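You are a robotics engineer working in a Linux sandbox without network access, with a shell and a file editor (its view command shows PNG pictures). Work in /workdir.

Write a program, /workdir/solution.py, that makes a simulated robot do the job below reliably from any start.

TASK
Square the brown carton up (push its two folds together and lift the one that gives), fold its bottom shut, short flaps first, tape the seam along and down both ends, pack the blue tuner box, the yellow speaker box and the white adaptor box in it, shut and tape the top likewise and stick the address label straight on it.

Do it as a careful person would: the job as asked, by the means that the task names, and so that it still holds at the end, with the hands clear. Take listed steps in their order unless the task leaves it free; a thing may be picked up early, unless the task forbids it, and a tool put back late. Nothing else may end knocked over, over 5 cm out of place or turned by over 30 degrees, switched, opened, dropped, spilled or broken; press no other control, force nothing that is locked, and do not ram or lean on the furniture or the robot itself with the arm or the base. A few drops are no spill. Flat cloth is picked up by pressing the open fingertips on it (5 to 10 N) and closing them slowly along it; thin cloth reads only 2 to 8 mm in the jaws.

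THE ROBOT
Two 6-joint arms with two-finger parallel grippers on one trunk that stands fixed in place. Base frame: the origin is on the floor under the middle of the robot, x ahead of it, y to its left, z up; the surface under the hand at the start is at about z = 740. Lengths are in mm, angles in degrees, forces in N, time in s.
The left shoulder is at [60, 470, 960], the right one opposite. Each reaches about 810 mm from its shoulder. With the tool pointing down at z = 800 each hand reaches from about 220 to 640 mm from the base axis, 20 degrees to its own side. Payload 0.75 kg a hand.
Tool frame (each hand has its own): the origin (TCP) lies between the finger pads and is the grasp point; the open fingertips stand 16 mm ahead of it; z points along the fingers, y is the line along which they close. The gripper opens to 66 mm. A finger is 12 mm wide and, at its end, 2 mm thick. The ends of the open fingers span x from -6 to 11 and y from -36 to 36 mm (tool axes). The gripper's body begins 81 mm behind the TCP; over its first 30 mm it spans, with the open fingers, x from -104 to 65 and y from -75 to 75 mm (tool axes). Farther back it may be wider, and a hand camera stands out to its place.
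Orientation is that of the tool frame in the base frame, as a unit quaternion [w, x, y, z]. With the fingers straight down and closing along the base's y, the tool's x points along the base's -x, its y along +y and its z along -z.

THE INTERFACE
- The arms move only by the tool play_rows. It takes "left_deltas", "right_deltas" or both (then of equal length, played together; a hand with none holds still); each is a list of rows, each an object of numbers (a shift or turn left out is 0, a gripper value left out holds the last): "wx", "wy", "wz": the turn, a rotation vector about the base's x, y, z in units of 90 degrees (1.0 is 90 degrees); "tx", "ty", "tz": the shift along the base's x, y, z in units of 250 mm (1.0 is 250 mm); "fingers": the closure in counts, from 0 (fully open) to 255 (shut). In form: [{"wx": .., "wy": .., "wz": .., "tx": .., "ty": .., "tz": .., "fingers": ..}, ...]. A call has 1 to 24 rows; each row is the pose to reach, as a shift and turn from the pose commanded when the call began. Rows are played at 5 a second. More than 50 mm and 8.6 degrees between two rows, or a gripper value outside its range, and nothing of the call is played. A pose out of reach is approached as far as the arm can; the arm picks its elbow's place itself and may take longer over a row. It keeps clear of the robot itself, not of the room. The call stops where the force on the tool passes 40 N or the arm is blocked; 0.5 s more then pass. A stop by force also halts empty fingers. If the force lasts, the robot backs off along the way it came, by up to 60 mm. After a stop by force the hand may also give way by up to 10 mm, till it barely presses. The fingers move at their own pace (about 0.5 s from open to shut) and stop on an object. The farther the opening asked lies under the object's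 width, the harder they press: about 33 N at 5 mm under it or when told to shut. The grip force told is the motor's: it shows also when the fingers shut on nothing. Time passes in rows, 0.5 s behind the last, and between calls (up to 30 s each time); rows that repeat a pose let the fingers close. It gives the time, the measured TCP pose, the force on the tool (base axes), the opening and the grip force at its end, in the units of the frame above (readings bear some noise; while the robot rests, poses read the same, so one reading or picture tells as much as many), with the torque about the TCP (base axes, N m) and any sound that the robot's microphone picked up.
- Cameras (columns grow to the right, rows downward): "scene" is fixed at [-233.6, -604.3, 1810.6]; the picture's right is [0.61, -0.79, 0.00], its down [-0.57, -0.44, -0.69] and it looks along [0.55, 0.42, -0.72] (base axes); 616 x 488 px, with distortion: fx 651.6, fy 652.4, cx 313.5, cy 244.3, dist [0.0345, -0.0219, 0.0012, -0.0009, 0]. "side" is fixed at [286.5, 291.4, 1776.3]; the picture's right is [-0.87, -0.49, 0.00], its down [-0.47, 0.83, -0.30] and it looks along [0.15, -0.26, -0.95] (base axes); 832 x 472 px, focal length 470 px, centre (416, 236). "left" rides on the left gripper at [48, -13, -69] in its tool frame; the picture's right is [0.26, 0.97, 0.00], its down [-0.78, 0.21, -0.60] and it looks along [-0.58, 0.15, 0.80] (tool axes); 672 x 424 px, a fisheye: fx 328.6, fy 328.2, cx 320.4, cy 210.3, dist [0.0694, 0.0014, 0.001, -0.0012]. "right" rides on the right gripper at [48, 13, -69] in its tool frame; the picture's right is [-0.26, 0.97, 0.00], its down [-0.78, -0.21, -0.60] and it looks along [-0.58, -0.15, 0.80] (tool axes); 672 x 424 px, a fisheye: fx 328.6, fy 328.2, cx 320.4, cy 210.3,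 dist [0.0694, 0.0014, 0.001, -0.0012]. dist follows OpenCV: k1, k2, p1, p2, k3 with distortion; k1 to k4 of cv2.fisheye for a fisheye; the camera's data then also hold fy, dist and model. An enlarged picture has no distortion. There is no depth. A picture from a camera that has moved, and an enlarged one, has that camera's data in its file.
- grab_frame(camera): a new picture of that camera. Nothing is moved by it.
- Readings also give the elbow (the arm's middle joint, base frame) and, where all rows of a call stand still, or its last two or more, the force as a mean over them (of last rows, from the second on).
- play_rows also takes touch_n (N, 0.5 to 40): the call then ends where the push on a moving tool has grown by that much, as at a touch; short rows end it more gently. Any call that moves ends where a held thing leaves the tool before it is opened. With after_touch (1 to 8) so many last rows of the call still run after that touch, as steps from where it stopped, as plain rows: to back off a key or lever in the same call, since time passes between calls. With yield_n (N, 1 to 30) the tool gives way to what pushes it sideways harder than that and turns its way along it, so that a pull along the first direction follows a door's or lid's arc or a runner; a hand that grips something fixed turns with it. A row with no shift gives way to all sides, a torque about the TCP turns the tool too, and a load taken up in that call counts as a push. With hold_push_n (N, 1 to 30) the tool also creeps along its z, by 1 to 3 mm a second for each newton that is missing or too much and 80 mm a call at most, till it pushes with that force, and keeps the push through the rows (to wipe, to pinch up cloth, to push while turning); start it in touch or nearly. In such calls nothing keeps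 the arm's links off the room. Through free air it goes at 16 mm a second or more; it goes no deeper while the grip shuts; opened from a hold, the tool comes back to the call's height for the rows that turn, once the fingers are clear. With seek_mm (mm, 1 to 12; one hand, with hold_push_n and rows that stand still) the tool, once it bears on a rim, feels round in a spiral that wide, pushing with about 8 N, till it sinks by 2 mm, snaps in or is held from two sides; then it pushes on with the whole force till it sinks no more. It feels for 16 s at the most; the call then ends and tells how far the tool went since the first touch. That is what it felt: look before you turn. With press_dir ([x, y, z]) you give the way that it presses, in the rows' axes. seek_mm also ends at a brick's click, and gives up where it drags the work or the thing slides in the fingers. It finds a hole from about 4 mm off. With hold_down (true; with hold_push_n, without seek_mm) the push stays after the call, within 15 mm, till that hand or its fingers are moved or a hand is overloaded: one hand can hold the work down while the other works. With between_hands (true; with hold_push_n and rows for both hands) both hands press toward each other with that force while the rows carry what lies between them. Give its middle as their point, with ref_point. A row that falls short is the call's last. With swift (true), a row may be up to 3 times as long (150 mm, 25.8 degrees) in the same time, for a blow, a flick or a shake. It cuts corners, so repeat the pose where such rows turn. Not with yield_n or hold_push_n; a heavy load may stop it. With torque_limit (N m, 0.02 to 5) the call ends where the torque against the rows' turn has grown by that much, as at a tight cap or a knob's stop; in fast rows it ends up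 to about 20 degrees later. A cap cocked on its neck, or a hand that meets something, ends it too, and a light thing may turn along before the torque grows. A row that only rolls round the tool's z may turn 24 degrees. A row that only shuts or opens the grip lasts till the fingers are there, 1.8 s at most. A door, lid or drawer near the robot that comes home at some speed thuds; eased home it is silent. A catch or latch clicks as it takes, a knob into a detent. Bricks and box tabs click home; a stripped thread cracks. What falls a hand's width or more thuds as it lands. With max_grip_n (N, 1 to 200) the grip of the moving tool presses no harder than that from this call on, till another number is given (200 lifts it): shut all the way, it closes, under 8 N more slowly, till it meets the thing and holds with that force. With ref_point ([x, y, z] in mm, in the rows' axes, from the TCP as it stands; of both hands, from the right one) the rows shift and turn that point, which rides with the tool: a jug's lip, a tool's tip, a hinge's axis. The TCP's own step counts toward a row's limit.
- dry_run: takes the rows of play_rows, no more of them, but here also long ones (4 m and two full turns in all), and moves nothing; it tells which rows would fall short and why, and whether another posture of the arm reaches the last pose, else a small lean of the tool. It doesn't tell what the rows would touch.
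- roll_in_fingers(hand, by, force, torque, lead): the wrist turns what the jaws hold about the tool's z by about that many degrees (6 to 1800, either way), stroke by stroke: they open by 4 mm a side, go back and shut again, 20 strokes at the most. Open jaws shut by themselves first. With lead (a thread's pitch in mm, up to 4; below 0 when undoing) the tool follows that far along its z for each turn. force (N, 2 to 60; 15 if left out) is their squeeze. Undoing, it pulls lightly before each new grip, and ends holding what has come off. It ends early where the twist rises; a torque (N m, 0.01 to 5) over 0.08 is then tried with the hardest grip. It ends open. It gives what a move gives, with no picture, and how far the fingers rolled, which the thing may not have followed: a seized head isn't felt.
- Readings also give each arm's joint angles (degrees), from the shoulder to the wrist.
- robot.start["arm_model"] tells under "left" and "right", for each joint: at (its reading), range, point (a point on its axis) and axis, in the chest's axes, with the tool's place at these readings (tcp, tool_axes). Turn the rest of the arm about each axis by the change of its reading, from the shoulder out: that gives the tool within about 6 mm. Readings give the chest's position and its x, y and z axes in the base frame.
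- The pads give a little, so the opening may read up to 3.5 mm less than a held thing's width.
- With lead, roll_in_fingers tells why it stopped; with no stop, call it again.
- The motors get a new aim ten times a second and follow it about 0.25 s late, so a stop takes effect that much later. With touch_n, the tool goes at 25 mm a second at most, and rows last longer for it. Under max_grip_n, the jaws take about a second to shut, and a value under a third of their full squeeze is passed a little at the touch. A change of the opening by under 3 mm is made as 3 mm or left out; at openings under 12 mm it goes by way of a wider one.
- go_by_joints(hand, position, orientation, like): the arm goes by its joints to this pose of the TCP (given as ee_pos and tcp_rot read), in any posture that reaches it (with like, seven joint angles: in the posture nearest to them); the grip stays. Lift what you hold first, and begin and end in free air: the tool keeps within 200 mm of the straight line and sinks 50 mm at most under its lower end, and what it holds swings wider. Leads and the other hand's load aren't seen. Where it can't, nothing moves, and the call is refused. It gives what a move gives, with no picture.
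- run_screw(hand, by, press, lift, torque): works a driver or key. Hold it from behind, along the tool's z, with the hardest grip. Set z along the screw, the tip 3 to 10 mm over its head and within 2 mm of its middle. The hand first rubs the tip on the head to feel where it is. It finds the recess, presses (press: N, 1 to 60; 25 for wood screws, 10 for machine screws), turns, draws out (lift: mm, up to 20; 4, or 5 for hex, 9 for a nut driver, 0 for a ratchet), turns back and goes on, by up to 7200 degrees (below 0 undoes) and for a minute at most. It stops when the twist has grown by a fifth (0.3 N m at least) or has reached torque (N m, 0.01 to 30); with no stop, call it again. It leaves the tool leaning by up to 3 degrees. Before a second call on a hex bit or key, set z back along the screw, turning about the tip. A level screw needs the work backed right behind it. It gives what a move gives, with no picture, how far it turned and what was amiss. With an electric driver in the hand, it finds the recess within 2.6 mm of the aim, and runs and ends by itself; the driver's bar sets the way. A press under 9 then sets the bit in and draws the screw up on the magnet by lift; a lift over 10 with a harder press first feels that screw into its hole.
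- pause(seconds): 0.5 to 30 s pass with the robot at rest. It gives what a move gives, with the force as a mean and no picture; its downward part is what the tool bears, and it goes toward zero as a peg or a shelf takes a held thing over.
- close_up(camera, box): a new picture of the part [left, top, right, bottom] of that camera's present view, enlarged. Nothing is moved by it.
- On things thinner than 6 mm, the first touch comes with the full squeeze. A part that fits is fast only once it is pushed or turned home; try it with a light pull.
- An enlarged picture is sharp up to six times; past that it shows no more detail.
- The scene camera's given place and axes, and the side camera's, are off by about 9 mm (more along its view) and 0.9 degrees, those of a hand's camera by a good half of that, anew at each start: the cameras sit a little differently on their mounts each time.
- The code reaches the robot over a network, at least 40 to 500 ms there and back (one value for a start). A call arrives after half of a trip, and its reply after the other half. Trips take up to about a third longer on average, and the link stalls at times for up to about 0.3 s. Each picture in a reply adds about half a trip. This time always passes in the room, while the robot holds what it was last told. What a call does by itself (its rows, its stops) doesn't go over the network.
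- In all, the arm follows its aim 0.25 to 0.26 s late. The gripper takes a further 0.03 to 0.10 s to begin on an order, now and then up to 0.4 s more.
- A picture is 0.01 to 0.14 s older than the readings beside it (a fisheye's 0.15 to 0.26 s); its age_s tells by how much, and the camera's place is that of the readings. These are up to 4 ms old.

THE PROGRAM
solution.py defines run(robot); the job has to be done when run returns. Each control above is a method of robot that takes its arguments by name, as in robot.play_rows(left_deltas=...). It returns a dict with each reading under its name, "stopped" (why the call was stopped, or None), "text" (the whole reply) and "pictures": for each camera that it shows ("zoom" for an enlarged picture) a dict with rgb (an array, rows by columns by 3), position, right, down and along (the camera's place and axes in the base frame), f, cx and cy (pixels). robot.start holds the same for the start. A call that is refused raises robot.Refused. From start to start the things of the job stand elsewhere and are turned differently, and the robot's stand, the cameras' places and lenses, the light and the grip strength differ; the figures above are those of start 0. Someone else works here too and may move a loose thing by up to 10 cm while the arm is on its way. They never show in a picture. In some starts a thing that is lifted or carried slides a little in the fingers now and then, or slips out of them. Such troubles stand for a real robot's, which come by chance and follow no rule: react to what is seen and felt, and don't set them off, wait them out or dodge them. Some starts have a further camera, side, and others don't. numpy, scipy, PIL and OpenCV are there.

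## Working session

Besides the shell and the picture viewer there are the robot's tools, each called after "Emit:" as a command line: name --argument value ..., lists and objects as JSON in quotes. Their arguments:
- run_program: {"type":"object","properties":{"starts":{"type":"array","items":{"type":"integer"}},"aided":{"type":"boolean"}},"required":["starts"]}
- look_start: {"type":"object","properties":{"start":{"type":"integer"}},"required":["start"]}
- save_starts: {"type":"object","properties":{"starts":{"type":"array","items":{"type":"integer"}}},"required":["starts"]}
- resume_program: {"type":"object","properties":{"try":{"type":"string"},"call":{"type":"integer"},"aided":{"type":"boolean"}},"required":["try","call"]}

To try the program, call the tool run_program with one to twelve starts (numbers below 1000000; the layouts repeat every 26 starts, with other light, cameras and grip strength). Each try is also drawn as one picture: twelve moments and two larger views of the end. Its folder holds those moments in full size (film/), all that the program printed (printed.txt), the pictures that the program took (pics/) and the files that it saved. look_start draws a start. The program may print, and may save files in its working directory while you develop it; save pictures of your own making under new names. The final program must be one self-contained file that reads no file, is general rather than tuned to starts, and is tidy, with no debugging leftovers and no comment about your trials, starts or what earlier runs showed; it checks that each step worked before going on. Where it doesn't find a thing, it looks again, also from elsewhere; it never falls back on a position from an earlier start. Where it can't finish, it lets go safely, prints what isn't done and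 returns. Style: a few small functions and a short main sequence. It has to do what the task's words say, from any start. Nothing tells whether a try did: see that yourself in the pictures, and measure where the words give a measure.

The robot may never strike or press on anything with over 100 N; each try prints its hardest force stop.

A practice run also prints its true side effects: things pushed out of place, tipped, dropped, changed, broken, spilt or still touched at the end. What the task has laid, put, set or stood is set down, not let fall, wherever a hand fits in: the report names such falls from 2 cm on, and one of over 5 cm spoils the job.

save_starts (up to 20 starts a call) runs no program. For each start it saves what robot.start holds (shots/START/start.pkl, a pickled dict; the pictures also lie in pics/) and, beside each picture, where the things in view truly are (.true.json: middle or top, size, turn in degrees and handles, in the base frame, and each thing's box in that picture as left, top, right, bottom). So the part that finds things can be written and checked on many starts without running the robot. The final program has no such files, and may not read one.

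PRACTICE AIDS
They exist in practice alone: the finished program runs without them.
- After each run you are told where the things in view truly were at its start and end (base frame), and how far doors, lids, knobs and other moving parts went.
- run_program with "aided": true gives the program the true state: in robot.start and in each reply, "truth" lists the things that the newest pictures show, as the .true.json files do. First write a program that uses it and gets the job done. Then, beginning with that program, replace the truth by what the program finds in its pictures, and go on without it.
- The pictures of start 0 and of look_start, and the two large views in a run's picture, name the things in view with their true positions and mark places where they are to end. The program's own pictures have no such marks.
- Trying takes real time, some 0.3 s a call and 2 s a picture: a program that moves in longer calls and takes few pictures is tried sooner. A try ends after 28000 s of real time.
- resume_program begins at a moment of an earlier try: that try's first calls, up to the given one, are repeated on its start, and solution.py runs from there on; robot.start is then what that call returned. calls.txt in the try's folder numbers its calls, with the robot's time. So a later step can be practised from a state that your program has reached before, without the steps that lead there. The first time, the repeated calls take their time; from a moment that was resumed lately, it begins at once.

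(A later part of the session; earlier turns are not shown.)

Emit:
run_program --starts '[48,35,49,50,51,31,26,45]' --aided true

```text
start 48: the program ran to its end; ended at 1338 s after 579 calls; force stops 0; side effects: none; picture: runs/079_start48/film.png
truly, at the start (base frame, mm): brown carton middle [460.0, -17.0, 743.0], turned -105.0 degrees; blue tuner box middle [595.0, 287.0, 768.0], turned -93.0 degrees; brown carton inside top [417.0, -4.0, 830.0], turned -105.0 degrees; yellow speaker box middle [501.0, 299.0, 766.0], turned -97.0 degrees; white adaptor box middle [401.0, 311.0, 772.0], turned -100.0 degrees; address label middle [561.0, -348.0, 823.0], turned -94.0 degrees; brown carton left bottom flap middle [383.0, 41.0, 749.0], turned to 0.1 degrees (shut 90.0, open 0.0); brown carton back bottom flap middle [325.0, -155.0, 754.0], turned to 0.0 degrees (shut 90.0, open 0.0); order board middle [491.0, 300.0, 744.0], turned -97.0 degrees; brown carton front bottom flap middle [370.0, 8.0, 743.0], turned to 0.0 degrees (shut 90.0, open 0.0); brown carton right bottom flap middle [319.0, -190.0, 748.0], turned to -0.0 degrees (shut 90.0, open 0.0); brown carton left wall middle [470.0, 17.0, 750.0], turned to 2.0 degrees (shut 90.0, open 0.0); brown carton back wall middle [415.0, -180.0, 754.0], turned to 178.0 degrees (shut 90.0, open 0.0); brown carton right wall middle [406.0, -214.0, 748.0], turned to 2.0 degrees (shut 90.0, open 0.0); brown carton back top flap middle [505.0, -205.0, 755.0], turned to -0.1 degrees (shut 90.0, open 0.0); brown carton left top flap middle [556.0, -7.0, 750.0], turned to 0.0 degrees (shut 90.0, open 0.0)
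truly, at the end (base frame, mm): brown carton middle [448.0, 40.0, 792.0], turned -33.0 degrees; blue tuner box middle [359.0, -5.0, 767.0], turned 54.0 degrees; brown carton inside top [401.0, -32.0, 748.0], turned -33.0 degrees; yellow speaker box middle [352.0, 5.0, 805.0], turned -128.0 degrees; white adaptor box middle [411.0, -38.0, 767.0], turned -121.0 degrees; address label middle [372.0, -69.0, 845.0], turned 58.0 degrees; brown carton left top flap middle [338.0, 11.0, 839.0], turned to 89.9 degrees (shut 90.0, open 0.0); brown carton front top flap middle [425.0, 4.0, 843.0], turned to 90.2 degrees (shut 90.0, open 0.0); brown carton back top flap middle [382.0, -72.0, 843.0], turned to 90.2 degrees (shut 90.0, open 0.0); brown carton left wall middle [301.0, 33.0, 792.0], turned to 87.8 degrees (shut 90.0, open 0.0); brown carton back wall middle [358.0, -108.0, 792.0], turned to 92.2 degrees (shut 90.0, open 0.0); brown carton right top flap middle [468.0, -78.0, 839.0], turned to 89.9 degrees (shut 90.0, open 0.0); brown carton left bottom flap middle [338.0, 11.0, 745.0], turned to 89.7 degrees (shut 90.0, open 0.0)
truly, parts that move: brown carton left bottom flap turns from 90 (shut) to 0 (open) degrees: 0.1 at the start, -0.5 to 165.8 on the way, 89.7 at the end; brown carton back bottom flap turns from 90 (shut) to 0 (open) degrees: 0 at the start, -10 to 90.4 on the way, 90 at the end; brown carton front bottom flap turns from 90 (shut) to 0 (open) degrees: 0 at the start, -2.6 to 90.4 on the way, 90 at the end; brown carton right bottom flap turns from 90 (shut) to 0 (open) degrees: -0 at the start, -0 to 165.4 on the way, 89.9 at the end; brown carton left wall turns from 90 (shut) to 0 (open) degrees: 2 at the start, 2 to 135 on the way, 87.8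 at the end; brown carton back wall turns from 90 (shut) to 0 (open) degrees: 178 at the start, 45 to 178 on the way, 92.2 at the end; brown carton right wall turns from 90 (shut) to 0 (open) degrees: 2 at the start, 2 to 135 on the way, 87.8 at the end; brown carton back top flap turns from 90 (shut) to 0 (open) degrees: -0.1 at the start, -2.2 to 90.3 on the way, 90.2 at the end

start 35: the program ran to its end; ended at 1389 s after 584 calls; force stops 0; side effects: none; picture: runs/079_start35/film.png
truly, at the start (base frame, mm): brown carton middle [487.0, 82.0, 743.0], turned -104.0 degrees; blue tuner box middle [646.0, 380.0, 768.0], turned -87.0 degrees; brown carton inside top [444.0, 93.0, 830.0], turned -104.0 degrees; yellow speaker box middle [551.0, 381.0, 766.0], turned -90.0 degrees; white adaptor box middle [451.0, 382.0, 772.0], turned -94.0 degrees; address label middle [596.0, -250.0, 823.0], turned -97.0 degrees; brown carton back bottom flap middle [356.0, -61.0, 755.0], turned to 0.0 degrees (shut 90.0, open 0.0); brown carton right bottom flap middle [351.0, -96.0, 748.0], turned to -0.0 degrees (shut 90.0, open 0.0); brown carton back wall middle [447.0, -83.0, 755.0], turned to 178.0 degrees (shut 90.0, open 0.0); brown carton right wall middle [439.0, -118.0, 748.0], turned to 2.0 degrees (shut 90.0, open 0.0); brown carton front bottom flap middle [396.0, 104.0, 743.0], turned to -0.1 degrees (shut 90.0, open 0.0); order board middle [541.0, 381.0, 744.0], turned -91.0 degrees; brown carton left bottom flap middle [408.0, 137.0, 750.0], turned to 0.1 degrees (shut 90.0, open 0.0); brown carton back top flap middle [538.0, -105.0, 755.0], turned to 0.0 degrees (shut 90.0, open 0.0); brown carton right top flap middle [526.0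, -139.0, 748.0], turned to 0.3 degrees (shut 90.0, open 0.0); brown carton left wall middle [495.0, 116.0, 750.0], turned to 2.0 degrees (shut 90.0, open 0.0)
truly, at the end (base frame, mm): brown carton middle [435.0, 75.0, 792.0], turned -30.0 degrees; blue tuner box middle [340.0, 50.0, 767.0], turned 63.0 degrees; brown carton inside top [391.0, 0.0, 748.0], turned -30.0 degrees; yellow speaker box middle [321.0, 62.0, 805.0], turned -114.0 degrees; white adaptor box middle [395.0, -1.0, 767.0], turned -111.0 degrees; address label middle [370.0, -37.0, 845.0], turned 59.0 degrees; brown carton left top flap middle [327.0, 39.0, 839.0], turned to 90.0 degrees (shut 90.0, open 0.0); brown carton front top flap middle [413.0, 37.0, 843.0], turned to 90.2 degrees (shut 90.0, open 0.0); brown carton back top flap middle [375.0, -41.0, 843.0], turned to 90.2 degrees (shut 90.0, open 0.0); brown carton left wall middle [289.0, 59.0, 792.0], turned to 87.8 degrees (shut 90.0, open 0.0); brown carton back wall middle [353.0, -79.0, 792.0], turned to 92.2 degrees (shut 90.0, open 0.0); brown carton right top flap middle [461.0, -43.0, 839.0], turned to 90.8 degrees (shut 90.0, open 0.0); brown carton left bottom flap middle [327.0, 39.0, 745.0], turned to 89.7 degrees (shut 90.0, open 0.0); brown carton front bottom flap middle [413.0, 37.0, 742.0], turned to 90.0 degrees (shut 90.0, open 0.0)
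truly, parts that move: brown carton back bottom flap turns from 90 (shut) to 0 (open) degrees: 0 at the start, -11 to 90.3 on the way, 90 at the end; brown carton right bottom flap turns from 90 (shut) to 0 (open) degrees: -0 at the start, -0 to 163.3 on the way, 89.7 at the end; brown carton back wall turns from 90 (shut) to 0 (open) degrees: 178 at the start, 45 to 178 on the way, 92.2 at the end; brown carton right wall turns from 90 (shut) to 0 (open) degrees: 2 at the start, 2 to 135 on the way, 87.8 at the end; brown carton front bottom flap turns from 90 (shut) to 0 (open) degrees: -0.1 at the start, -2.6 to 90.4 on the way, 90 at the end; brown carton left bottom flap turns from 90 (shut) to 0 (open) degrees: 0.1 at the start, -0.1 to 166.2 on the way, 89.7 at the end; brown carton back top flap turns from 90 (shut) to 0 (open) degrees: 0 at the start, -2.6 to 90.3 on the way, 90.2 at the end; brown carton right top flap turns from 90 (shut) to 0 (open) degrees: 0.3 at the start, 0.3 to 162 on the way, 90.8 at the end

start 49: the program ran to its end; ended at 1344 s after 565 calls; force stops 0; side effects: none; picture: runs/079_start49/film.png
truly, at the start (base frame, mm): brown carton middle [423.0, 69.0, 742.0], turned -82.0 degrees; blue tuner box middle [585.0, 331.0, 768.0], turned -96.0 degrees; brown carton inside top [379.0, 62.0, 829.0], turned -82.0 degrees; yellow speaker box middle [491.0, 347.0, 766.0], turned -99.0 degrees; white adaptor box middle [392.0, 364.0, 772.0], turned -103.0 degrees; address label middle [532.0, -303.0, 823.0], turned -89.0 degrees; brown carton back bottom flap middle [355.0, -113.0, 753.0], turned to -0.6 degrees (shut 90.0, open 0.0); brown carton front bottom flap middle [330.0, 55.0, 742.0], turned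 to -0.1 degrees (shut 90.0, open 0.0); brown carton back wall middle [448.0, -99.0, 752.0], turned to 178.0 degrees (shut 90.0, open 0.0); brown carton left bottom flap middle [329.0, 91.0, 749.0], turned to 0.1 degrees (shut 90.0, open 0.0); order board middle [481.0, 349.0, 744.0], turned -100.0 degrees; brown carton left wall middle [418.0, 103.0, 749.0], turned to 2.0 degrees (shut 90.0, open 0.0); brown carton back top flap middle [540.0, -86.0, 752.0], turned to 0.0 degrees (shut 90.0, open 0.0); brown carton front top flap middle [516.0, 82.0, 742.0], turned to 0.3 degrees (shut 90.0, open 0.0); brown carton left top flap middle [507.0, 116.0, 748.0], turned to 0.1 degrees (shut 90.0, open 0.0); label feeder middle [558.0, -303.0, 785.0], turned -89.0 degrees
truly, at the end (base frame, mm): brown carton middle [447.0, 44.0, 792.0], turned -34.0 degrees; blue tuner box middle [355.0, 2.0, 767.0], turned -124.0 degrees; brown carton inside top [399.0, -28.0, 748.0], turned -34.0 degrees; yellow speaker box middle [343.0, 8.0, 805.0], turned -127.0 degrees; white adaptor box middle [410.0, -35.0, 767.0], turned -121.0 degrees; address label middle [368.0, -67.0, 845.0], turned 58.0 degrees; brown carton left top flap middle [337.0, 15.0, 839.0], turned to 89.9 degrees (shut 90.0, open 0.0); brown carton front top flap middle [424.0, 8.0, 843.0], turned to 90.2 degrees (shut 90.0, open 0.0); brown carton back top flap middle [381.0, -68.0, 843.0], turned to 90.2 degrees (shut 90.0, open 0.0); brown carton left wall middle [301.0, 37.0, 792.0], turned to 87.7 degrees (shut 90.0, open 0.0); brown carton back wall middle [357.0, -104.0, 792.0], turned to 92.3 degrees (shut 90.0, open 0.0); brown carton right top flap middle [467.0, -75.0, 839.0], turned to 90.0 degrees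 (shut 90.0, open 0.0); brown carton left bottom flap middle [337.0, 15.0, 745.0], turned to 89.7 degrees (shut 90.0, open 0.0)
truly, parts that move: brown carton back bottom flap turns from 90 (shut) to 0 (open) degrees: -0.6 at the start, -10.9 to 90.4 on the way, 90 at the end; brown carton front bottom flap turns from 90 (shut) to 0 (open) degrees: -0.1 at the start, -2.8 to 90.4 on the way, 90 at the end; brown carton back wall turns from 90 (shut) to 0 (open) degrees: 178 at the start, 45 to 178 on the way, 92.3 at the end; brown carton left bottom flap turns from 90 (shut) to 0 (open) degrees: 0.1 at the start, 0.1 to 167.1 on the way, 89.7 at the end; brown carton left wall turns from 90 (shut) to 0 (open) degrees: 2 at the start, 2 to 135 on the way, 87.7 at the end; brown carton back top flap turns from 90 (shut) to 0 (open) degrees: 0 at the start, -1.3 to 90.3 on the way, 90.2 at the end; brown carton front top flap turns from 90 (shut) to 0 (open) degrees: 0.3 at the start, -0.9 to 90.3 on the way, 90.2 at the end; brown carton left top flap turns from 90 (shut) to 0 (open) degrees: 0.1 at the start, -1.2 to 97.6 on the way, 89.9 at the end
set_upright again: left hand out of reach, approached as far as the arm can: row 1 (row 1: the arm can't take that pose from this posture; short by 21.0 mm and 6.0 degrees)
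pack_box again: the yellow speaker box has been moved

start 50: the program ran to its end; ended at 1398 s after 542 calls; force stops 0; side effects: none; picture: runs/079_start50/film.png
truly, at the start (base frame, mm): brown carton middle [467.0, 75.0, 742.0], turned -90.0 degrees; blue tuner box middle [572.0, 330.0, 768.0], turned -87.0 degrees; brown carton inside top [422.0, 75.0, 829.0], turned -90.0 degrees; yellow speaker box middle [477.0, 330.0, 766.0], turned -90.0 degrees; white adaptor box middle [377.0, 330.0, 772.0], turned -93.0 degrees; address label middle [537.0, -315.0, 823.0], turned -90.0 degrees; order board middle [467.0, 330.0, 744.0], turned -90.0 degrees; brown carton back bottom flap middle [373.0, -95.0, 752.0], turned to 0.1 degrees (shut 90.0, open 0.0); brown carton left bottom flap middle [377.0, 110.0, 749.0], turned to 0.1 degrees (shut 90.0, open 0.0); brown carton right bottom flap middle [377.0, -130.0, 745.0], turned to -0.1 degrees (shut 90.0, open 0.0); brown carton left wall middle [467.0, 110.0, 749.0], turned to 2.0 degrees (shut 90.0, open 0.0); brown carton front bottom flap middle [373.0, 75.0, 742.0], turned to -0.0 degrees (shut 90.0, open 0.0); brown carton back wall middle [467.0, -95.0, 752.0], turned to 178.0 degrees (shut 90.0, open 0.0); brown carton right wall middle [467.0, -130.0, 745.0], turned to 2.0 degrees (shut 90.0, open 0.0); brown carton left top flap middle [557.0, 110.0, 749.0], turned to 0.1 degrees (shut 90.0, open 0.0); brown carton front top flap middle [561.0, 75.0, 742.0], turned to -0.0 degrees (shut 90.0, open 0.0)
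truly, at the end (base frame, mm): brown carton middle [441.0, 39.0, 792.0], turned -34.0 degrees; blue tuner box middle [348.0, -7.0, 767.0], turned 54.0 degrees; brown carton inside top [392.0, -32.0, 748.0], turned -34.0 degrees; yellow speaker box middle [338.0, 3.0, 805.0], turned -128.0 degrees; white adaptor box middle [403.0, -39.0, 767.0], turned -122.0 degrees; address label middle [365.0, -68.0, 845.0], turned 56.0 degrees; brown carton left top flap middle [331.0, 11.0, 839.0], turned to 89.9 degrees (shut 90.0, open 0.0); brown carton front top flap middle [417.0, 4.0, 843.0], turned to 90.2 degrees (shut 90.0, open 0.0); brown carton back top flap middle [373.0, -72.0, 843.0], turned to 90.2 degrees (shut 90.0, open 0.0); brown carton left wall middle [294.0, 34.0, 792.0], turned to 87.8 degrees (shut 90.0, open 0.0); brown carton back wall middle [349.0, -108.0, 792.0], turned to 92.2 degrees (shut 90.0, open 0.0); brown carton right top flap middle [460.0, -80.0, 835.0], turned to 94.9 degrees (shut 90.0, open 0.0); brown carton left bottom flap middle [331.0, 11.0, 745.0], turned to 89.7 degrees (shut 90.0, open 0.0); brown carton right wall middle [496.0, -103.0, 792.0], turned to 87.8 degrees (shut 90.0, open 0.0)
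truly, parts that move: brown carton back bottom flap turns from 90 (shut) to 0 (open) degrees: 0.1 at the start, -10.2 to 90.4 on the way, 90 at the end; brown carton left bottom flap turns from 90 (shut) to 0 (open) degrees: 0.1 at the start, 0.1 to 166.1 on the way, 89.7 at the end; brown carton right bottom flap turns from 90 (shut) to 0 (open) degrees: -0.1 at the start, -0.1 to 167.1 on the way, 89.9 at the end; brown carton left wall turns from 90 (shut) to 0 (open) degrees: 2 at the start, 2 to 135 on the way, 87.8 at the end; brown carton front bottom flap turns from 90 (shut) to 0 (open) degrees: -0 at the start, -2.5 to 90.4 on the way, 90 at the end; brown carton back wall turns from 90 (shut) to 0 (open) degrees: 178 at the start, 45 to 178 on the way, 92.2 at the end; brown carton right wall turns from 90 (shut) to 0 (open) degrees: 2 at the start, 2 to 135 on the way, 87.8 at the end; brown carton left top flap turns from 90 (shut) to 0 (open) degrees: 0.1 at the start, -1.2 to 101 on the way, 89.9 at the end

start 51: the program ran to its end; ended at 1201 s after 547 calls; force stops 0; side effects: none; picture: runs/079_start51/film.png
truly, at the start (base frame, mm): brown carton middle [467.0, 75.0, 742.0], turned -90.0 degrees; blue tuner box middle [572.0, 330.0, 768.0], turned -87.0 degrees; brown carton inside top [422.0, 75.0, 829.0], turned -90.0 degrees; yellow speaker box middle [477.0, 330.0, 766.0], turned -90.0 degrees; white adaptor box middle [377.0, 330.0, 772.0], turned -93.0 degrees; address label middle [537.0, -315.0, 823.0], turned -90.0 degrees; brown carton back bottom flap middle [373.0, -95.0, 752.0], turned to 0.1 degrees (shut 90.0, open 0.0); brown carton front bottom flap middle [373.0, 75.0, 742.0], turned to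 -0.0 degrees (shut 90.0, open 0.0); brown carton left bottom flap middle [377.0, 110.0, 749.0], turned to 0.1 degrees (shut 90.0, open 0.0); brown carton right bottom flap middle [377.0, -130.0, 745.0], turned to -0.1 degrees (shut 90.0, open 0.0); brown carton back wall middle [467.0, -95.0, 752.0], turned to 178.0 degrees (shut 90.0, open 0.0); order board middle [467.0, 330.0, 744.0], turned -90.0 degrees; brown carton left wall middle [467.0, 110.0, 749.0], turned to 2.0 degrees (shut 90.0, open 0.0); brown carton right wall middle [467.0, -130.0, 745.0], turned to 2.0 degrees (shut 90.0, open 0.0); brown carton back top flap middle [561.0, -95.0, 752.0], turned to 0.1 degrees (shut 90.0, open 0.0); brown carton front top flap middle [561.0, 75.0, 742.0], turned to -0.0 degrees (shut 90.0, open 0.0)
truly, at the end (base frame, mm): brown carton middle [454.0, 39.0, 792.0], turned -35.0 degrees; blue tuner box middle [362.0, -3.0, 767.0], turned 56.0 degrees; yellow speaker box middle [351.0, 4.0, 805.0], turned 54.0 degrees; white adaptor box middle [413.0, -40.0, 767.0], turned -122.0 degrees; address label middle [374.0, -67.0, 845.0], turned 56.0 degrees; brown carton left top flap middle [343.0, 12.0, 839.0], turned to 89.9 degrees (shut 90.0, open 0.0); brown carton front top flap middle [429.0, 3.0, 843.0], turned to 90.2 degrees (shut 90.0, open 0.0); brown carton back top flap middle [384.0, -72.0, 843.0], turned to 90.2 degrees (shut 90.0, open 0.0); brown carton left wall middle [306.0, 35.0, 792.0], turned to 88.0 degrees (shut 90.0, open 0.0); brown carton back wall middle [360.0, -107.0, 792.0], turned to 92.0 degrees (shut 90.0, open 0.0); brown carton right top flap middle [471.0, -80.0, 839.0], turned to 89.9 degrees (shut 90.0, open 0.0); brown carton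 left bottom flap middle [343.0, 12.0, 745.0], turned to 89.7 degrees (shut 90.0, open 0.0); brown carton right wall middle [507.0, -103.0, 792.0], turned to 88.0 degrees (shut 90.0, open 0.0); brown carton front bottom flap middle [429.0, 3.0, 742.0], turned to 90.0 degrees (shut 90.0, open 0.0)
truly, parts that move: brown carton back bottom flap turns from 90 (shut) to 0 (open) degrees: 0.1 at the start, -8.8 to 90.4 on the way, 90 at the end; brown carton front bottom flap turns from 90 (shut) to 0 (open) degrees: -0 at the start, -2.5 to 90.3 on the way, 90 at the end; brown carton left bottom flap turns from 90 (shut) to 0 (open) degrees: 0.1 at the start, -0.1 to 164.3 on the way, 89.7 at the end; brown carton right bottom flap turns from 90 (shut) to 0 (open) degrees: -0.1 at the start, -0.1 to 164.6 on the way, 89.7 at the end; brown carton back wall turns from 90 (shut) to 0 (open) degrees: 178 at the start, 45 to 178 on the way, 92 at the end; brown carton left wall turns from 90 (shut) to 0 (open) degrees: 2 at the start, 2 to 135 on the way, 88 at the end; brown carton right wall turns from 90 (shut) to 0 (open) degrees: 2 at the start, 2 to 135 on the way, 88 at the end; brown carton back top flap turns from 90 (shut) to 0 (open) degrees: 0.1 at the start, -1 to 90.3 on the way, 90.2 at the end

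start 31: the program ran to its end; ended at 982 s after 454 calls; force stops 1, the hardest at 53 N; side effects: none; picture: runs/079_start31/film.png
truly, at the start (base frame, mm): blue tuner box middle [480.0, 423.0, 768.0], turned 4.0 degrees; brown carton inside top [428.0, -32.0, 829.0], turned -101.0 degrees; yellow speaker box middle [482.0, 328.0, 766.0], turned 1.0 degrees; white adaptor box middle [483.0, 228.0, 772.0], turned -2.0 degrees; address label middle [597.0, -410.0, 823.0], turned -90.0 degrees; brown carton left bottom flap middle [390.0, 11.0, 749.0], turned to 0.1 degrees (shut 90.0, open 0.0); brown carton front bottom flap middle [380.0, -23.0, 742.0], turned to 0.1 degrees (shut 90.0, open 0.0); brown carton back bottom flap middle [346.0, -190.0, 753.0], turned to 0.0 degrees (shut 90.0, open 0.0); brown carton right bottom flap middle [343.0, -225.0, 746.0], turned to -0.0 degrees (shut 90.0, open 0.0); brown carton left wall middle [478.0, -7.0, 749.0], turned to 2.0 degrees (shut 90.0, open 0.0); order board middle [482.0, 318.0, 744.0], turned 1.0 degrees; brown carton back wall middle [438.0, -208.0, 753.0], turned to 178.0 degrees (shut 90.0, open 0.0); brown carton right wall middle [432.0, -243.0, 746.0], turned to 2.0 degrees (shut 90.0, open 0.0); brown carton left top flap middle [567.0, -24.0, 749.0], turned to 0.1 degrees (shut 90.0, open 0.0); brown carton front top flap middle [564.0, -60.0, 743.0], turned to -0.0 degrees (shut 90.0, open 0.0); brown carton back top flap middle [530.0, -226.0, 753.0], turned to -0.1 degrees (shut 90.0, open 0.0)
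truly, at the end (base frame, mm): brown carton middle [400.0, -143.0, 876.0], turned -26.0 degrees; blue tuner box middle [480.0, 423.0, 768.0], turned 4.0 degrees; brown carton inside top [438.0, -65.0, 921.0], turned -26.0 degrees; yellow speaker box middle [482.0, 328.0, 766.0], turned 1.0 degrees; white adaptor box middle [483.0, 228.0, 772.0], turned -2.0 degrees; address label middle [597.0, -410.0, 823.0], turned -90.0 degrees; brown carton left bottom flap middle [369.0, -33.0, 920.0], turned to 94.7 degrees (shut 90.0, open 0.0); brown carton back bottom flap middle [463.0, -29.0, 927.0], turned to 89.6 degrees (shut 90.0, open 0.0); brown carton front bottom flap middle [418.0, -104.0, 928.0], turned to 89.3 degrees (shut 90.0, open 0.0); brown carton left wall middle [331.0, -13.0, 876.0], turned to 87.7 degrees (shut 90.0, open 0.0); brown carton back wall middle [481.0, 10.0, 876.0], turned to 92.3 degrees (shut 90.0, open 0.0); brown carton right bottom flap middle [512.0, -100.0, 919.0], turned to 95.2 degrees (shut 90.0, open 0.0); brown carton right wall middle [550.0, -120.0, 876.0], turned to 87.7 degrees (shut 90.0, open 0.0); brown carton left top flap middle [330.0, -13.0, 787.0], turned to -1.1 degrees (shut 90.0, open 0.0); brown carton front top flap middle [400.0, -143.0, 783.0], turned to 0.5 degrees (shut 90.0, open 0.0); brown carton back top flap middle [481.0, 10.0, 783.0], turned to 0.1 degrees (shut 90.0, open 0.0)
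truly, parts that move: brown carton left bottom flap turns from 90 (shut) to 0 (open) degrees: 0.1 at the start, -0.3 to 163.4 on the way, 94.7 at the end; brown carton front bottom flap turns from 90 (shut) to 0 (open) degrees: 0.1 at the start, -2.5 to 90.4 on the way, 89.3 at the end; brown carton back bottom flap turns from 90 (shut) to 0 (open) degrees: 0 at the start, -9 to 90.4 on the way, 89.6 at the end; brown carton right bottom flap turns from 90 (shut) to 0 (open) degrees: -0 at the start, -0 to 164.6 on the way, 95.2 at the end; brown carton left wall turns from 90 (shut) to 0 (open) degrees: 2 at the start, 2 to 135 on the way, 87.7 at the end; brown carton back wall turns from 90 (shut) to 0 (open) degrees: 178 at the start, 45 to 178 on the way, 92.3 at the end; brown carton right wall turns from 90 (shut) to 0 (open) degrees: 2 at the start, 2 to 135 on the way, 87.7 at the end; brown carton left top flap turns from 90 (shut) to 0 (open) degrees: 0.1 at the start, -1.3 to 0.1 on the way, -1.1 at the end
lay_gun again: a pose is out of reach
run_tape again: the gun has slid out to the fingertips
run_tape again: the tape does not stick to the end wall
turn_back again: a pose is out of reach
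turn_back again: a pose is out of reach
turn_back again: a pose is out of reach
failed in turn_back Trouble('a pose is out of reach')

start 26: the program ran to its end; ended at 1314 s after 605 calls; force stops 1, the hardest at 40 N; side effects: none; picture: runs/079_start26/film.png
truly, at the start (base frame, mm): brown carton middle [432.0, -25.0, 742.0], turned -88.0 degrees; blue tuner box middle [438.0, 407.0, 768.0], turned 5.0 degrees; brown carton inside top [387.0, -26.0, 829.0], turned -88.0 degrees; yellow speaker box middle [440.0, 312.0, 766.0], turned 1.0 degrees; white adaptor box middle [442.0, 212.0, 772.0], turned -2.0 degrees; address label middle [521.0, -403.0, 823.0], turned -89.0 degrees; order board middle [440.0, 302.0, 744.0], turned 1.0 degrees; brown carton back bottom flap middle [343.0, -197.0, 752.0], turned to 0.1 degrees (shut 90.0, open 0.0); brown carton front bottom flap middle [338.0, -28.0, 742.0], turned to -0.0 degrees (shut 90.0, open 0.0); brown carton back wall middle [437.0, -194.0, 752.0], turned to 178.0 degrees (shut 90.0, open 0.0); brown carton left bottom flap middle [341.0, 8.0, 749.0], turned to 0.1 degrees (shut 90.0, open 0.0); brown carton left wall middle [431.0, 11.0, 749.0], turned to 2.0 degrees (shut 90.0, open 0.0); brown carton back top flap middle [531.0, -191.0, 752.0], turned to 0.1 degrees (shut 90.0, open 0.0); brown carton front top flap middle [526.0, -22.0, 742.0], turned to -0.0 degrees (shut 90.0, open 0.0); brown carton left top flap middle [521.0, 13.0, 749.0], turned to 0.1 degrees (shut 90.0, open 0.0); yellow cloth middle [670.0, 484.0, 760.0], its own corners [[577.0, 553.0, 741.0], [612.0, 452.0, 741.0], [733.0, 389.0, 741.0], [663.0, 570.0, 758.0]], 22% lying open
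truly, at the end (base frame, mm): brown carton middle [448.0, 43.0, 792.0], turned -33.0 degrees; blue tuner box middle [359.0, -3.0, 767.0], turned 56.0 degrees; brown carton inside top [401.0, -30.0, 748.0], turned -33.0 degrees; yellow speaker box middle [346.0, 2.0, 805.0], turned 58.0 degrees; white adaptor box middle [411.0, -36.0, 769.0], turned 58.0 degrees; address label middle [374.0, -66.0, 845.0], turned 58.0 degrees; brown carton left top flap middle [338.0, 12.0, 839.0], turned to 89.9 degrees (shut 90.0, open 0.0); brown carton front top flap middle [424.0, 6.0, 843.0], turned to 90.2 degrees (shut 90.0, open 0.0); brown carton back top flap middle [382.0, -70.0, 843.0], turned to 90.2 degrees (shut 90.0, open 0.0); brown carton left wall middle [301.0, 34.0, 792.0], turned to 87.7 degrees (shut 90.0, open 0.0); brown carton back wall middle [359.0, -107.0, 792.0], turned to 92.3 degrees (shut 90.0, open 0.0); brown carton right top flap middle [469.0, -76.0, 835.0], turned to 95.1 degrees (shut 90.0, open 0.0); brown carton left bottom flap middle [338.0, 12.0, 745.0], turned to 89.7 degrees (shut 90.0, open 0.0)
truly, parts that move: brown carton back bottom flap turns from 90 (shut) to 0 (open) degrees: 0.1 at the start, -9.1 to 90.4 on the way, 90 at the end; brown carton front bottom flap turns from 90 (shut) to 0 (open) degrees: -0 at the start, -2.6 to 90.4 on the way, 90 at the end; brown carton back wall turns from 90 (shut) to 0 (open) degrees: 178 at the start, 45 to 178 on the way, 92.3 at the end; brown carton left bottom flap turns from 90 (shut) to 0 (open) degrees: 0.1 at the start, -1.5 to 165.9 on the way, 89.7 at the end; brown carton left wall turns from 90 (shut) to 0 (open) degrees: 2 at the start, 2 to 135 on the way, 87.7 at the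 end; brown carton back top flap turns from 90 (shut) to 0 (open) degrees: 0.1 at the start, -2.6 to 90.4 on the way, 90.2 at the end; brown carton front top flap turns from 90 (shut) to 0 (open) degrees: -0 at the start, -2.3 to 90.3 on the way, 90.2 at the end; brown carton left top flap turns from 90 (shut) to 0 (open) degrees: 0.1 at the start, -1 to 101.4 on the way, 89.9 at the end
fold_top_long_flaps again: stopped in row 3 (right hand): the force on the tool passed its limit at 40 N (the readings are from after the stop); the commanded pose is now the measured one

start 45: the program ran to its end; ended at 1346 s after 592 calls; force stops 0; side effects: none; picture: runs/079_start45/film.png
truly, at the start (base frame, mm): blue tuner box middle [560.0, 467.0, 768.0], turned -79.0 degrees; brown carton inside top [441.0, 182.0, 829.0], turned -107.0 degrees; yellow speaker box middle [466.0, 455.0, 766.0], turned -82.0 degrees; white adaptor box middle [367.0, 442.0, 772.0], turned -85.0 degrees; address label middle [559.0, -209.0, 823.0], turned -91.0 degrees; brown carton back bottom flap middle [344.0, 34.0, 752.0], turned to 0.0 degrees (shut 90.0, open 0.0); brown carton right bottom flap middle [338.0, -1.0, 745.0], turned to 0.0 degrees (shut 90.0, open 0.0); brown carton back wall middle [434.0, 6.0, 752.0], turned to 178.0 degrees (shut 90.0, open 0.0); brown carton right wall middle [423.0, -27.0, 746.0], turned to 2.0 degrees (shut 90.0, open 0.0); brown carton back top flap middle [523.0, -22.0, 753.0], turned to -0.4 degrees (shut 90.0, open 0.0); brown carton right top flap middle [509.0, -54.0, 747.0], turned to 0.7 degrees (shut 90.0, open 0.0); brown carton front bottom flap middle [395.0, 196.0, 742.0], turned to 0.3 degrees (shut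 90.0, open 0.0); brown carton left bottom flap middle [409.0, 229.0, 749.0], turned to 0.1 degrees (shut 90.0, open 0.0); brown carton left wall middle [495.0, 202.0, 749.0], turned to 2.0 degrees (shut 90.0, open 0.0); brown carton front top flap middle [574.0, 140.0, 743.0], turned to -0.0 degrees (shut 90.0, open 0.0); brown carton left top flap middle [581.0, 175.0, 749.0], turned to 0.1 degrees (shut 90.0, open 0.0)
truly, at the end (base frame, mm): brown carton middle [444.0, 83.0, 792.0], turned -33.0 degrees; blue tuner box middle [353.0, 38.0, 767.0], turned 56.0 degrees; yellow speaker box middle [345.0, 44.0, 805.0], turned 57.0 degrees; white adaptor box middle [407.0, 3.0, 769.0], turned 57.0 degrees; address label middle [369.0, -26.0, 845.0], turned 57.0 degrees; brown carton left top flap middle [334.0, 53.0, 839.0], turned to 89.9 degrees (shut 90.0, open 0.0); brown carton front top flap middle [420.0, 47.0, 843.0], turned to 90.2 degrees (shut 90.0, open 0.0); brown carton back top flap middle [378.0, -30.0, 843.0], turned to 90.2 degrees (shut 90.0, open 0.0); brown carton left wall middle [297.0, 75.0, 792.0], turned to 87.8 degrees (shut 90.0, open 0.0); brown carton back wall middle [355.0, -66.0, 792.0], turned to 92.2 degrees (shut 90.0, open 0.0); brown carton right top flap middle [464.0, -36.0, 839.0], turned to 89.9 degrees (shut 90.0, open 0.0); brown carton left bottom flap middle [334.0, 53.0, 745.0], turned to 89.7 degrees (shut 90.0, open 0.0); brown carton right wall middle [501.0, -58.0, 792.0], turned to 87.8 degrees (shut 90.0, open 0.0); brown carton front bottom flap middle [420.0, 47.0, 742.0], turned to 90.0 degrees (shut 90.0, open 0.0)
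truly, parts that move: brown carton back bottom flap turns from 90 (shut) to 0 (open) degrees: 0 at the start, -9.9 to 90.5 on the way, 90 at the end; brown carton right bottom flap turns from 90 (shut) to 0 (open) degrees: 0 at the start, 0 to 167 on the way, 89.7 at the end; brown carton back wall turns from 90 (shut) to 0 (open) degrees: 178 at the start, 45 to 178 on the way, 92.2 at the end; brown carton right wall turns from 90 (shut) to 0 (open) degrees: 2 at the start, 2 to 135 on the way, 87.8 at the end; brown carton back top flap turns from 90 (shut) to 0 (open) degrees: -0.4 at the start, -2.2 to 90.3 on the way, 90.2 at the end; brown carton right top flap turns from 90 (shut) to 0 (open) degrees: 0.7 at the start, 0.7 to 161.8 on the way, 89.9 at the end; brown carton front bottom flap turns from 90 (shut) to 0 (open) degrees: 0.3 at the start, -2.6 to 90.4 on the way, 90 at the end; brown carton left bottom flap turns from 90 (shut) to 0 (open) degrees: 0.1 at the start, -0.3 to 165.6 on the way, 89.7 at the end
pack_box again: the white adaptor box has been moved
```

```bash
cd /workdir; awk '/^== 6/,/^== 8/' runs/079_start31/log.txt | grep -v -E "bend_over|travel|withdraw" | sed -e 's/  */ /g' -e 's/run_tape\///' | cut -c1-175 | head -120
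```

```text
== 6 tape from call 160 t 372
 #162 t379 hold_shut l tip[344 5 942] e[0 -3 12][-1 -1 0] gap65.3/0 q[67 16 100 -45 32 65] 
 #163 t380 hold_shut l tip[343 7 933] e[-1 -1 3][0 0 -1] gap64.3/0 q[67 17 100 -45 32 65] P[0 0 -12] 
FIND #165 see_shut/see_carton carton at [404 -29 877] yaw 56.3 moved [0 3 0][0 0 0] [88 88 88 88 88 0] found 0.96 0.63 cpu 0.9 | true-est [-5 -11 0] rot [-0.1 -0.5 -1.3] res 1
FIND #167 take_gun tape gun at [533 -524 777] yaw 1.3 moved [2 3 0][0 0 -1] [] found 0.76 cpu 0.1 | 
FIND #170 take_gun/confirm tape gun at [551 -526 777] yaw 1.6 moved [18 -1 0][0 0 0] [] found 0.72 cpu 0.1 | true-est [-34 -11 0] yaw -1.6 tilt 0
FIND #173 take_gun/confirm tape gun at [533 -524 777] yaw 1.3 moved [-18 1 0][0 0 0] [] found 0.77 cpu 0.2 | 
 #176 t410 take_gun r tip[488 -542 802] e[0 0 1][0 0 0] gap51.8/0 q[-10 28 98 0 54 169] 
 #177 t411 take_gun r tip[488 -542 756] e[0 0 0][0 0 0] gap51.8/0 q[-10 33 99 0 47 169] 
 #178 t413 take_gun/grip r tip[489 -543 756] e[1 0 0][0 0 0] gap21.8/25 q[-10 33 100 0 47 169] 
 #179 t414 take_gun r tip[487 -542 785] e[-1 0 -1][0 0 0] gap25.9/3 q[-10 30 99 0 51 169] 
 #180 t419 take_gun r tip[488 -542 1053] e[0 0 -3][0 0 0] gap21.8/26 q[-9 15 68 0 97 169] 
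 #181 t424 take_gun r tip[405 -467 1068] e[1 -1 -2][0 0 0] gap21.8/25 q[1 -8 95 0 86 80] 
 #182 t428 take_gun r tip[313 -423 1039] e[0 2 -1][0 0 0] gap21.8/26 q[11 -30 120 0 75 1] 
GUN #191 level_gun tcp in gun [-37. -19.5 13.2] droop -10.5 twist -0.4 roller [175.3 31.2 -21.5] (est [176.3 35. -2.7])
 roller in carton [ -48.4 -144. 66. ] True 0.64 est droop -9.3 tcp [-35.4 -17. 28.2]
 #192 t443 level_gun/grip r tip[537 -148 1174] e[2 0 -1][0 0 0] gap21.8/25 q[22 8 101 -59 -41 55] 
RETRY lay_gun again: a pose is out of reach
 #205 t471 lay_gun r tip[578 -540 926] e[1 0 7][0 0 0] gap21.8/25 q[-8 36 59 0 85 171] 
 #206 t474 lay_gun r tip[536 -541 865] e[5 1 23][0 -2 0] gap21.8/25 q[-8 28 84 0 65 171] 
 #207 t478 lay_gun r tip[504 -544 785] e[8 -2 29][0 -2 0] gap21.8/24 q[-10 31 96 0 51 169] STOP stopped in row 14 (right hand): the force on the tool passed its limit at 53 N 
 #208 t479 lay_gun/grip r tip[503 -547 786] e[0 -2 1][0 0 0] gap51.8/0 q[-10 31 96 0 51 169] 
 #209 t481 lay_gun r tip[510 -547 893] e[6 -2 8][0 -1 0] gap51.8/0 q[-10 21 90 0 66 169] 
RETRY run_tape again: the gun has slid out to the fingertips
FIND #212 see_shut/see_carton carton at [404 -30 877] yaw 55.7 moved [0 -1 0][0 0 -1] [88 88 88 88 88 0] found 0.93 0.63 cpu 0.9 | true-est [-4 -10 -1] rot [ 0. 0. -0.8] res 1
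FIND #214 take_gun tape gun at [531 -524 777] yaw -1.5 moved [-2 0 0][0 0 -3] [] found 0.75 cpu 0.1 | 
FIND #217 take_gun/confirm tape gun at [551 -526 777] yaw -1.4 moved [21 -2 0][0 0 0] [] found 0.52 0.51 0.56 cpu 0.5 | true-est [-36 -11 0] yaw -0.6 tilt 0
FIND #220 take_gun/confirm tape gun at [531 -524 777] yaw -1.7 moved [-20 2 0][0 0 0] [] found 0.77 cpu 0.2 | 
 #223 t519 take_gun r tip[486 -540 802] e[1 0 1][0 0 0] gap51.8/0 q[-9 27 99 0 53 168] 
 #224 t521 take_gun r tip[485 -539 755] e[0 1 -1][0 0 0] gap51.8/0 q[-9 33 100 0 46 167] 
 #225 t523 take_gun/grip r tip[485 -540 754] e[0 0 -2][0 0 0] gap23.0/25 q[-9 33 100 0 46 167] 
 #226 t524 take_gun r tip[485 -541 785] e[-1 -1 -1][0 0 -1] gap21.8/25 q[-9 29 100 0 51 168] 
 #227 t529 take_gun r tip[484 -540 1053] e[-1 0 -3][0 0 0] gap21.8/25 q[-9 15 69 0 97 167] 
 #228 t533 take_gun r tip[402 -467 1068] e[0 -2 -1][0 0 0] gap21.8/25 q[1 -9 95 0 86 79] 
 #229 t538 take_gun r tip[314 -424 1040] e[0 1 -1][0 0 0] gap21.8/25 q[10 -30 120 0 75 1] 
GUN #238 level_gun tcp in gun [-41. -18.6 -21.1] droop 38.8 twist -1.6 roller [156. 29. 94.3] (est [153.1 35. 109.6])
 roller in carton [ 65.1 -144.9 97.1] True 0.70 est droop 40.4 tcp [-48.6 -17. -13.3]
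 #239 t556 level_gun r tip[534 -150 1175] e[0 1 -2][0 0 0] gap21.8/12 q[23 15 105 -33 -63 31] 
GUN #242 level_gun tcp in gun [-41.9 -18.7 -19.2] droop 7.2 twist -1.4 roller [182.9 28.9 1.3] (est [186.8 35. 15.3])
 roller in carton [ 36.8 -146.3 72.8] True 0.51 est droop 7.6 tcp [-48.2 -17. -6.9]
 #243 t560 level_gun r tip[535 -151 1177] e[2 0 -1][0 0 0] gap21.8/12 q[25 24 101 -23 -79 25] 
GUN #246 level_gun tcp in gun [-38.6 -18.2 -18.1] droop -9.1 twist -1.2 roller [172.8 30.2 -48.4] (est [181.5 35. -36.4])
 roller in carton [ 32.5 -146.2 72.1] True 0.51 est droop -9.2 tcp [-46. -17. -4.4]
 #247 t562 level_gun/grip r tip[534 -151 1178] e[1 1 0][0 0 0] gap21.8/24 q[25 24 101 -23 -79 25] 
GUN #251 tape_first_end tcp in gun [-45.9 -19.9 -21.8] droop -8.9 twist 0.1 roller [178.8 32.4 -52.8] (est [182.6 35. -40.6])
 roller in carton [ -15.2 -179.2 38.3] True 0.66 est droop -9.2 tcp [-47.7 -17. -8.3]
 #252 t569 tape_first_end/roll r tip[586 -120 1074] e[1 0 0][0 0 0] gap21.8/25 q[23 27 96 -42 -52 39] 
 #253 t570 tape_end/roll r tip[577 -118 1074] e[0 1 -1][0 0 0] gap21.8/25 q[24 25 98 -40 -52 37] 
 #254 t572 tape_end/roll r tip[569 -114 1075] e[0 0 1][0 0 0] gap21.8/24 q[25 24 99 -39 -52 39] P[-3 2 0] 
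 #255 t573 tape_end/roll r tip[568 -113 1075] e[-2 1 1][0 -1 0] gap25.0/26 q[25 24 100 -38 -52 49] P[-5 3 0] rip 
 #256 t576 tape_end/roll r tip[567 -110 1107] e[-2 4 -2][-1 -1 0] gap26.2/25 q[25 21 98 -42 -47 57] P[-5 3 0] rip 
 #257 t577 unwring/roll r tip[567 -106 1112] e[-2 3 1][0 0 0] gap21.8/24 q[26 21 97 -42 -47 39] 
 #258 t580 tape_first_end/roll r tip[565 -105 1166] e[1 1 0][0 0 0] gap21.8/25 q[26 17 92 -49 -41 46] 
GUN #261 tape_first_end tcp in gun [-53.1 -20.1 -21.1] droop -8.3 twist -1.5 roller [187.5 26.9 -51.2] (est [187.6 35. -38.6])
 roller in carton [ -9. -148.9 39.6] True 0.70 est droop -8.4 tcp [-52.2 -17. -8.2]
 #262 t583 tape_top/roll r tip[539 -87 1160] e[0 1 0][0 0 0] gap21.8/24 q[30 14 96 -44 -39 41] 
 #263 t585 tape_top/roll r tip[537 -88 1141] e[-2 0 6][1 -1 0] gap21.8/25 q[30 16 99 -40 -43 35] P[0 0 -9] rip 
FELT [ 4.1 0. -0.7]
 #264 t588 tape_top/roll r tip[506 -65 1138] e[-2 1 -3][0 0 0] gap21.8/25 q[35 13 103 -34 -39 30] P[-1 1 -9] rip 
 #265 t590 tape_top/roll r tip[454 -31 1138] e[-3 1 -4][0 0 0] gap21.8/25 q[44 10 107 -20 -37 18] P[-1 1 -9] rip 
 #266 t592 tape_top l tip[318 25 1006] e[5 -6 30][-3 -2 -1] gap65.6/0 q[69 6 103 -41 37 60] 
 #269 t600 tape_top l tip[424 36 936] e[1 2 5][-1 2 -1] gap0.0/19 q[33 31 84 65 60 -100] P[0 0 -14] 
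 #270 t603 tape_top/roll r tip[370 24 1138] e[-4 0 -3][0 0 0] gap21.8/24 q[59 8 109 5 -36 -4] P[-1 1 -9] rip,rip,rip 
FELT [-2.1 0. 0.3]
 #271 t605 tape_top/roll r tip[341 46 1139] e[-1 1 -3][0 1 0] gap21.8/25 q[64 9 108 13 -36 -15] P[-1 1 -9] rip 
 #272 t609 tape_last_end/roll r tip[291 81 1142] e[0 0 0][0 0 0] gap21.8/25 q[73 11 105 25 -37 -36] 
 #273 t612 tape_last_end/roll r tip[233 121 1118] e[0 0 1][0 1 0] gap21.8/24 q[81 17 101 33 -40 -63] 
 #274 t615 tape_last_end/roll r tip[197 145 1073] e[0 1 1][0 1 0] gap21.8/25 q[85 23 99 34 -44 -78] 
 #275 t616 tape_end/roll r tip[189 146 1068] e[0 0 1][0 1 0] gap21.8/25 q[86 23 100 35 -44 -80] 
 #276 t617 tape_end/roll r tip[199 141 1068] e[4 0 1][1 1 0] gap22.7/24 q[85 23 101 33 -44 -81] P[3 -2 0] 
 #277 t619 tape_end/roll r tip[206 138 1068] e[10 -3 1][0 0 -1] gap23.7/25 q[84 23 101 33 -44 -93] P[5 -3 0] 
 #278 t621 tape_end/roll r tip[204 139 1044] e[8 -2 7][0 -2 0] gap23.0/25 q[84 26 102 30 -48 -96] P[5 -3 0] 
 #279 t623 unwring/roll r tip[193 147 1037] e[0 0 0][0 1 0] gap21.8/25 q[86 27 101 32 -48 -77] 
 #280 t625 tape_end/roll r tip[185 149 1070] e[0 1 -1][0 1 0] gap21.8/25 q[87 23 99 36 -44 -82] 
 #281 t626 tape_end/roll r tip[200 143 1070] e[9 -1 -1][0 0 -1] gap21.8/25 q[85 23 100 35 -43 -84] P[3 -2 0] 
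 #282 t628 tape_end/roll r tip[205 141 1070] e[13 -3 0][-1 0 -1] gap21.8/24 q[84 23 100 35 -43 -100] P[5 -3 0] 
 #283 t630 tape_end/roll r tip[208 140 1041] e[16 -4 0][-1 0 -1] gap21.8/24 q[84 26 101 32 -47 -100] P[5 -3 0] 
 #284 t632 unwring/roll r tip[189 150 1040] e[1 -1 -1][0 1 0] gap21.8/25 q[86 27 100 33 -47 -77] 
 #285 t634 tape_end/roll r tip[173 143 1073] e[-1 0 -2][0 1 0] gap21.8/25 q[88 22 100 38 -45 -82] 
 #286 t636 tape_end/roll r tip[188 136 1074] e[7 -1 -1][0 0 -1] gap21.8/24 q[86 21 101 37 -44 -86] P[3 -2 0] 
 #287 t638 tape_end/roll r tip[193 134 1075] e[12 -3 0][-1 0 -1] gap21.8/25 q[86 21 102 37 -44 -101] P[5 -3 0] 
 #288 t640 tape_end/roll r tip[196 134 1043] e[15 -4 -2][-1 0 -2] gap21.8/25 q[86 24 103 34 -48 -102] P[5 -3 0] 
 #289 t642 unwring/roll r tip[187 154 1045] e[3 0 0][0 1 0] gap21.8/25 q[87 27 98 35 -47 -80] 
 #290 t643 tape_end/roll r tip[183 165 1078] e[0 1 0][0 1 0] gap21.8/25 q[87 25 94 39 -41 -85] 
 #291 t645 tape_end/roll r tip[200 158 1077] e[10 -2 -2][-1 0 -1] gap21.8/25 q[85 25 95 37 -41 -87] P[3 -2 0] 
 #292 t647 tape_end/roll r tip[205 156 1076] e[15 -3 -3][-1 0 -1] gap21.8/25 q[85 24 95 37 -41 -103] P[5 -3 0] 
 #293 t649 tape_end/roll r tip[207 156 1048] e[17 -4 -1][-1 0 -2] gap21.8/24 q[85 27 97 35 -45 -103] P[5 -3 0] 
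 #294 t651 unwring/roll r tip[181 156 1049] e[1 0 0][0 0 0] gap21.8/25 q[87 27 98 36 -46 -81] 
 #308 t686 lay_gun r tip[548 -542 953] e[1 -1 0][0 0 0] gap21.8/24 q[-8 29 66 0 86 170] 
 #309 t690 lay_gun r tip[489 -542 870] e[1 0 11][0 -1 0] gap21.8/25 q[-10 21 95 0 63 169] 
 #310 t694 lay_gun r tip[452 -543 759] e[1 0 3][0 0 0] gap21.8/25 q[-10 28 109 0 42 169] 
 #311 t696 lay_gun/grip r tip[452 -543 759] e[1 0 3][0 0 0] gap51.8/0 q[-10 28 109 0 42 168] 
 #312 t697 lay_gun r tip[451 -543 857] e[0 0 1][0 0 0] gap51.8/0 q[-11 16 105 0 58 168] 
RETRY run_tape again: the tape does not stick to the end wall
 #314 t704 hold_shut l tip[345 6 946] e[0 -4 16][-2 -1 -1] gap65.9/0 q[67 16 101 -44 31 64] 
 #315 t706 hold_shut l tip[344 8 935] e[-1 -2 5][-1 0 -1] gap65.9/0 q[67 17 101 -45 31 64] P[0 0 -12] 
FIND #318 see_shut/see_carton carton at [433 -49 877] yaw 62.4 moved [29 -19 0][0 0 7] [88 88 88 88 88 0] found 0.93 0.63 cpu 0.9 | true-est [-5 -11 -1] rot [-0.1 -0.1 -0.8] r
FIND #320 take_gun tape gun at [510 -525 777] yaw 0.8 moved [-23 -1 0][0 0 0] [] found 0.78 cpu 0.1 | true-est [-16 -13 0] yaw -0.8 tilt 0
FIND #323 take_gun/confirm tape gun at [528 -526 777] yaw 0.9 moved [18 -1 0][0 0 0] [] found 0.70 cpu 0.1 | true-est [-34 -12 0] yaw -0.9 tilt 0
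FIND #326 take_gun/confirm tape gun at [510 -525 777] yaw 0.9 moved [-17 1 0][0 0 0] [] found 0.76 cpu 0.2 | true-est [-16 -13 0] yaw -0.9 tilt 0
 #329 t743 take_gun r tip[465 -541 801] e[0 1 0][0 0 0] gap51.8/0 q[-10 25 105 0 51 169] 
 #330 t745 take_gun r tip[465 -541 756] e[0 1 0][0 0 0] gap51.8/0 q[-10 30 106 0 44 169] 
 #331 t747 take_gun/grip r tip[464 -542 756] e[-1 1 0][0 0 0] gap21.8/25 q[-10 30 106 0 44 169] 
 #332 t748 take_gun r tip[464 -542 784] e[-1 1 -2][0 0 0] gap22.1/25 q[-10 27 105 0 49 169] 
 #333 t753 take_gun r tip[464 -542 1054] e[-1 1 -2][0 0 0] gap21.8/25 q[-10 10 75 0 95 169] 
 #334 t757 take_gun r tip[392 -470 1064] e[1 -3 -1][0 0 0] gap21.8/25 q[0 -11 98 0 85 80] 
 #335 t762 take_gun r tip[314 -425 1039] e[1 0 -1][0 0 0] gap21.8/24 q[10 -30 120 0 75 0] 
GUN #344 level_gun tcp in gun [-43.6 -17.5 -22.2] droop 13.8 twist -1.0 roller [183.8 31.2 19.5] (est [186. 35. 34.6])
 roller in carton [ -7.1 -143.6 61. ] True 0.70 est droop 13.9 tcp [-49.8 -17. -8.6]
 #345 t780 level_gun r tip[577 -154 1174] e[1 1 -3][0 1 0] gap21.8/13 q[18 24 91 -44 -65 45] 
GUN #348 level_gun tcp in gun [-40.6 -17.2 -19.5] droop 7.0 twist -1.7 roller [181.9 29.5 -0. ] (est [187.5 35. 12.5])
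 roller in carton [ 33.6 -144.8 71.2] True 0.67 est droop 5.4 tcp [-48.8 -17. -2.7]
 #349 t784 level_gun r tip[578 -155 1176] e[2 -1 -2][0 0 0] gap21.8/13 q[20 30 88 -33 -77 37] 
GUN #352 level_gun tcp in gun [-37.8 -16.4 -18.2] droop -7.6 twist -1.3 roller [173.2 31.7 -44. ] (est [182.1 35. -32.4])
 roller in carton [ 29.2 -145.1 71.2] True 0.65 est droop -8.9 tcp [-45.9 -17. -1.3]
 #353 t786 level_gun/grip r tip[577 -155 1177] e[2 0 -1][0 0 0] gap21.8/25 q[20 30 88 -33 -77 37] 
GUN #357 tape_first_end tcp in gun [-46.6 -18.7 -22.7] droop -8.1 twist -0.4 roller [180.5 32. -51. ] (est [184.9 35. -31.6])
 roller in carton [ -19.3 -179.1 38.9] True 0.68 est droop -6.6 tcp [-48.3 -17. -7.6]
 #358 t793 tape_first_end/roll r tip[623 -118 1077] e[0 0 3][0 0 0] gap21.8/25 q[19 34 81 -59 -52 56] 
 #359 t794 tape_end/roll r tip[615 -118 1072] e[1 -1 -3][0 0 0] gap21.8/25 q[20 33 83 -57 -53 54] 
```

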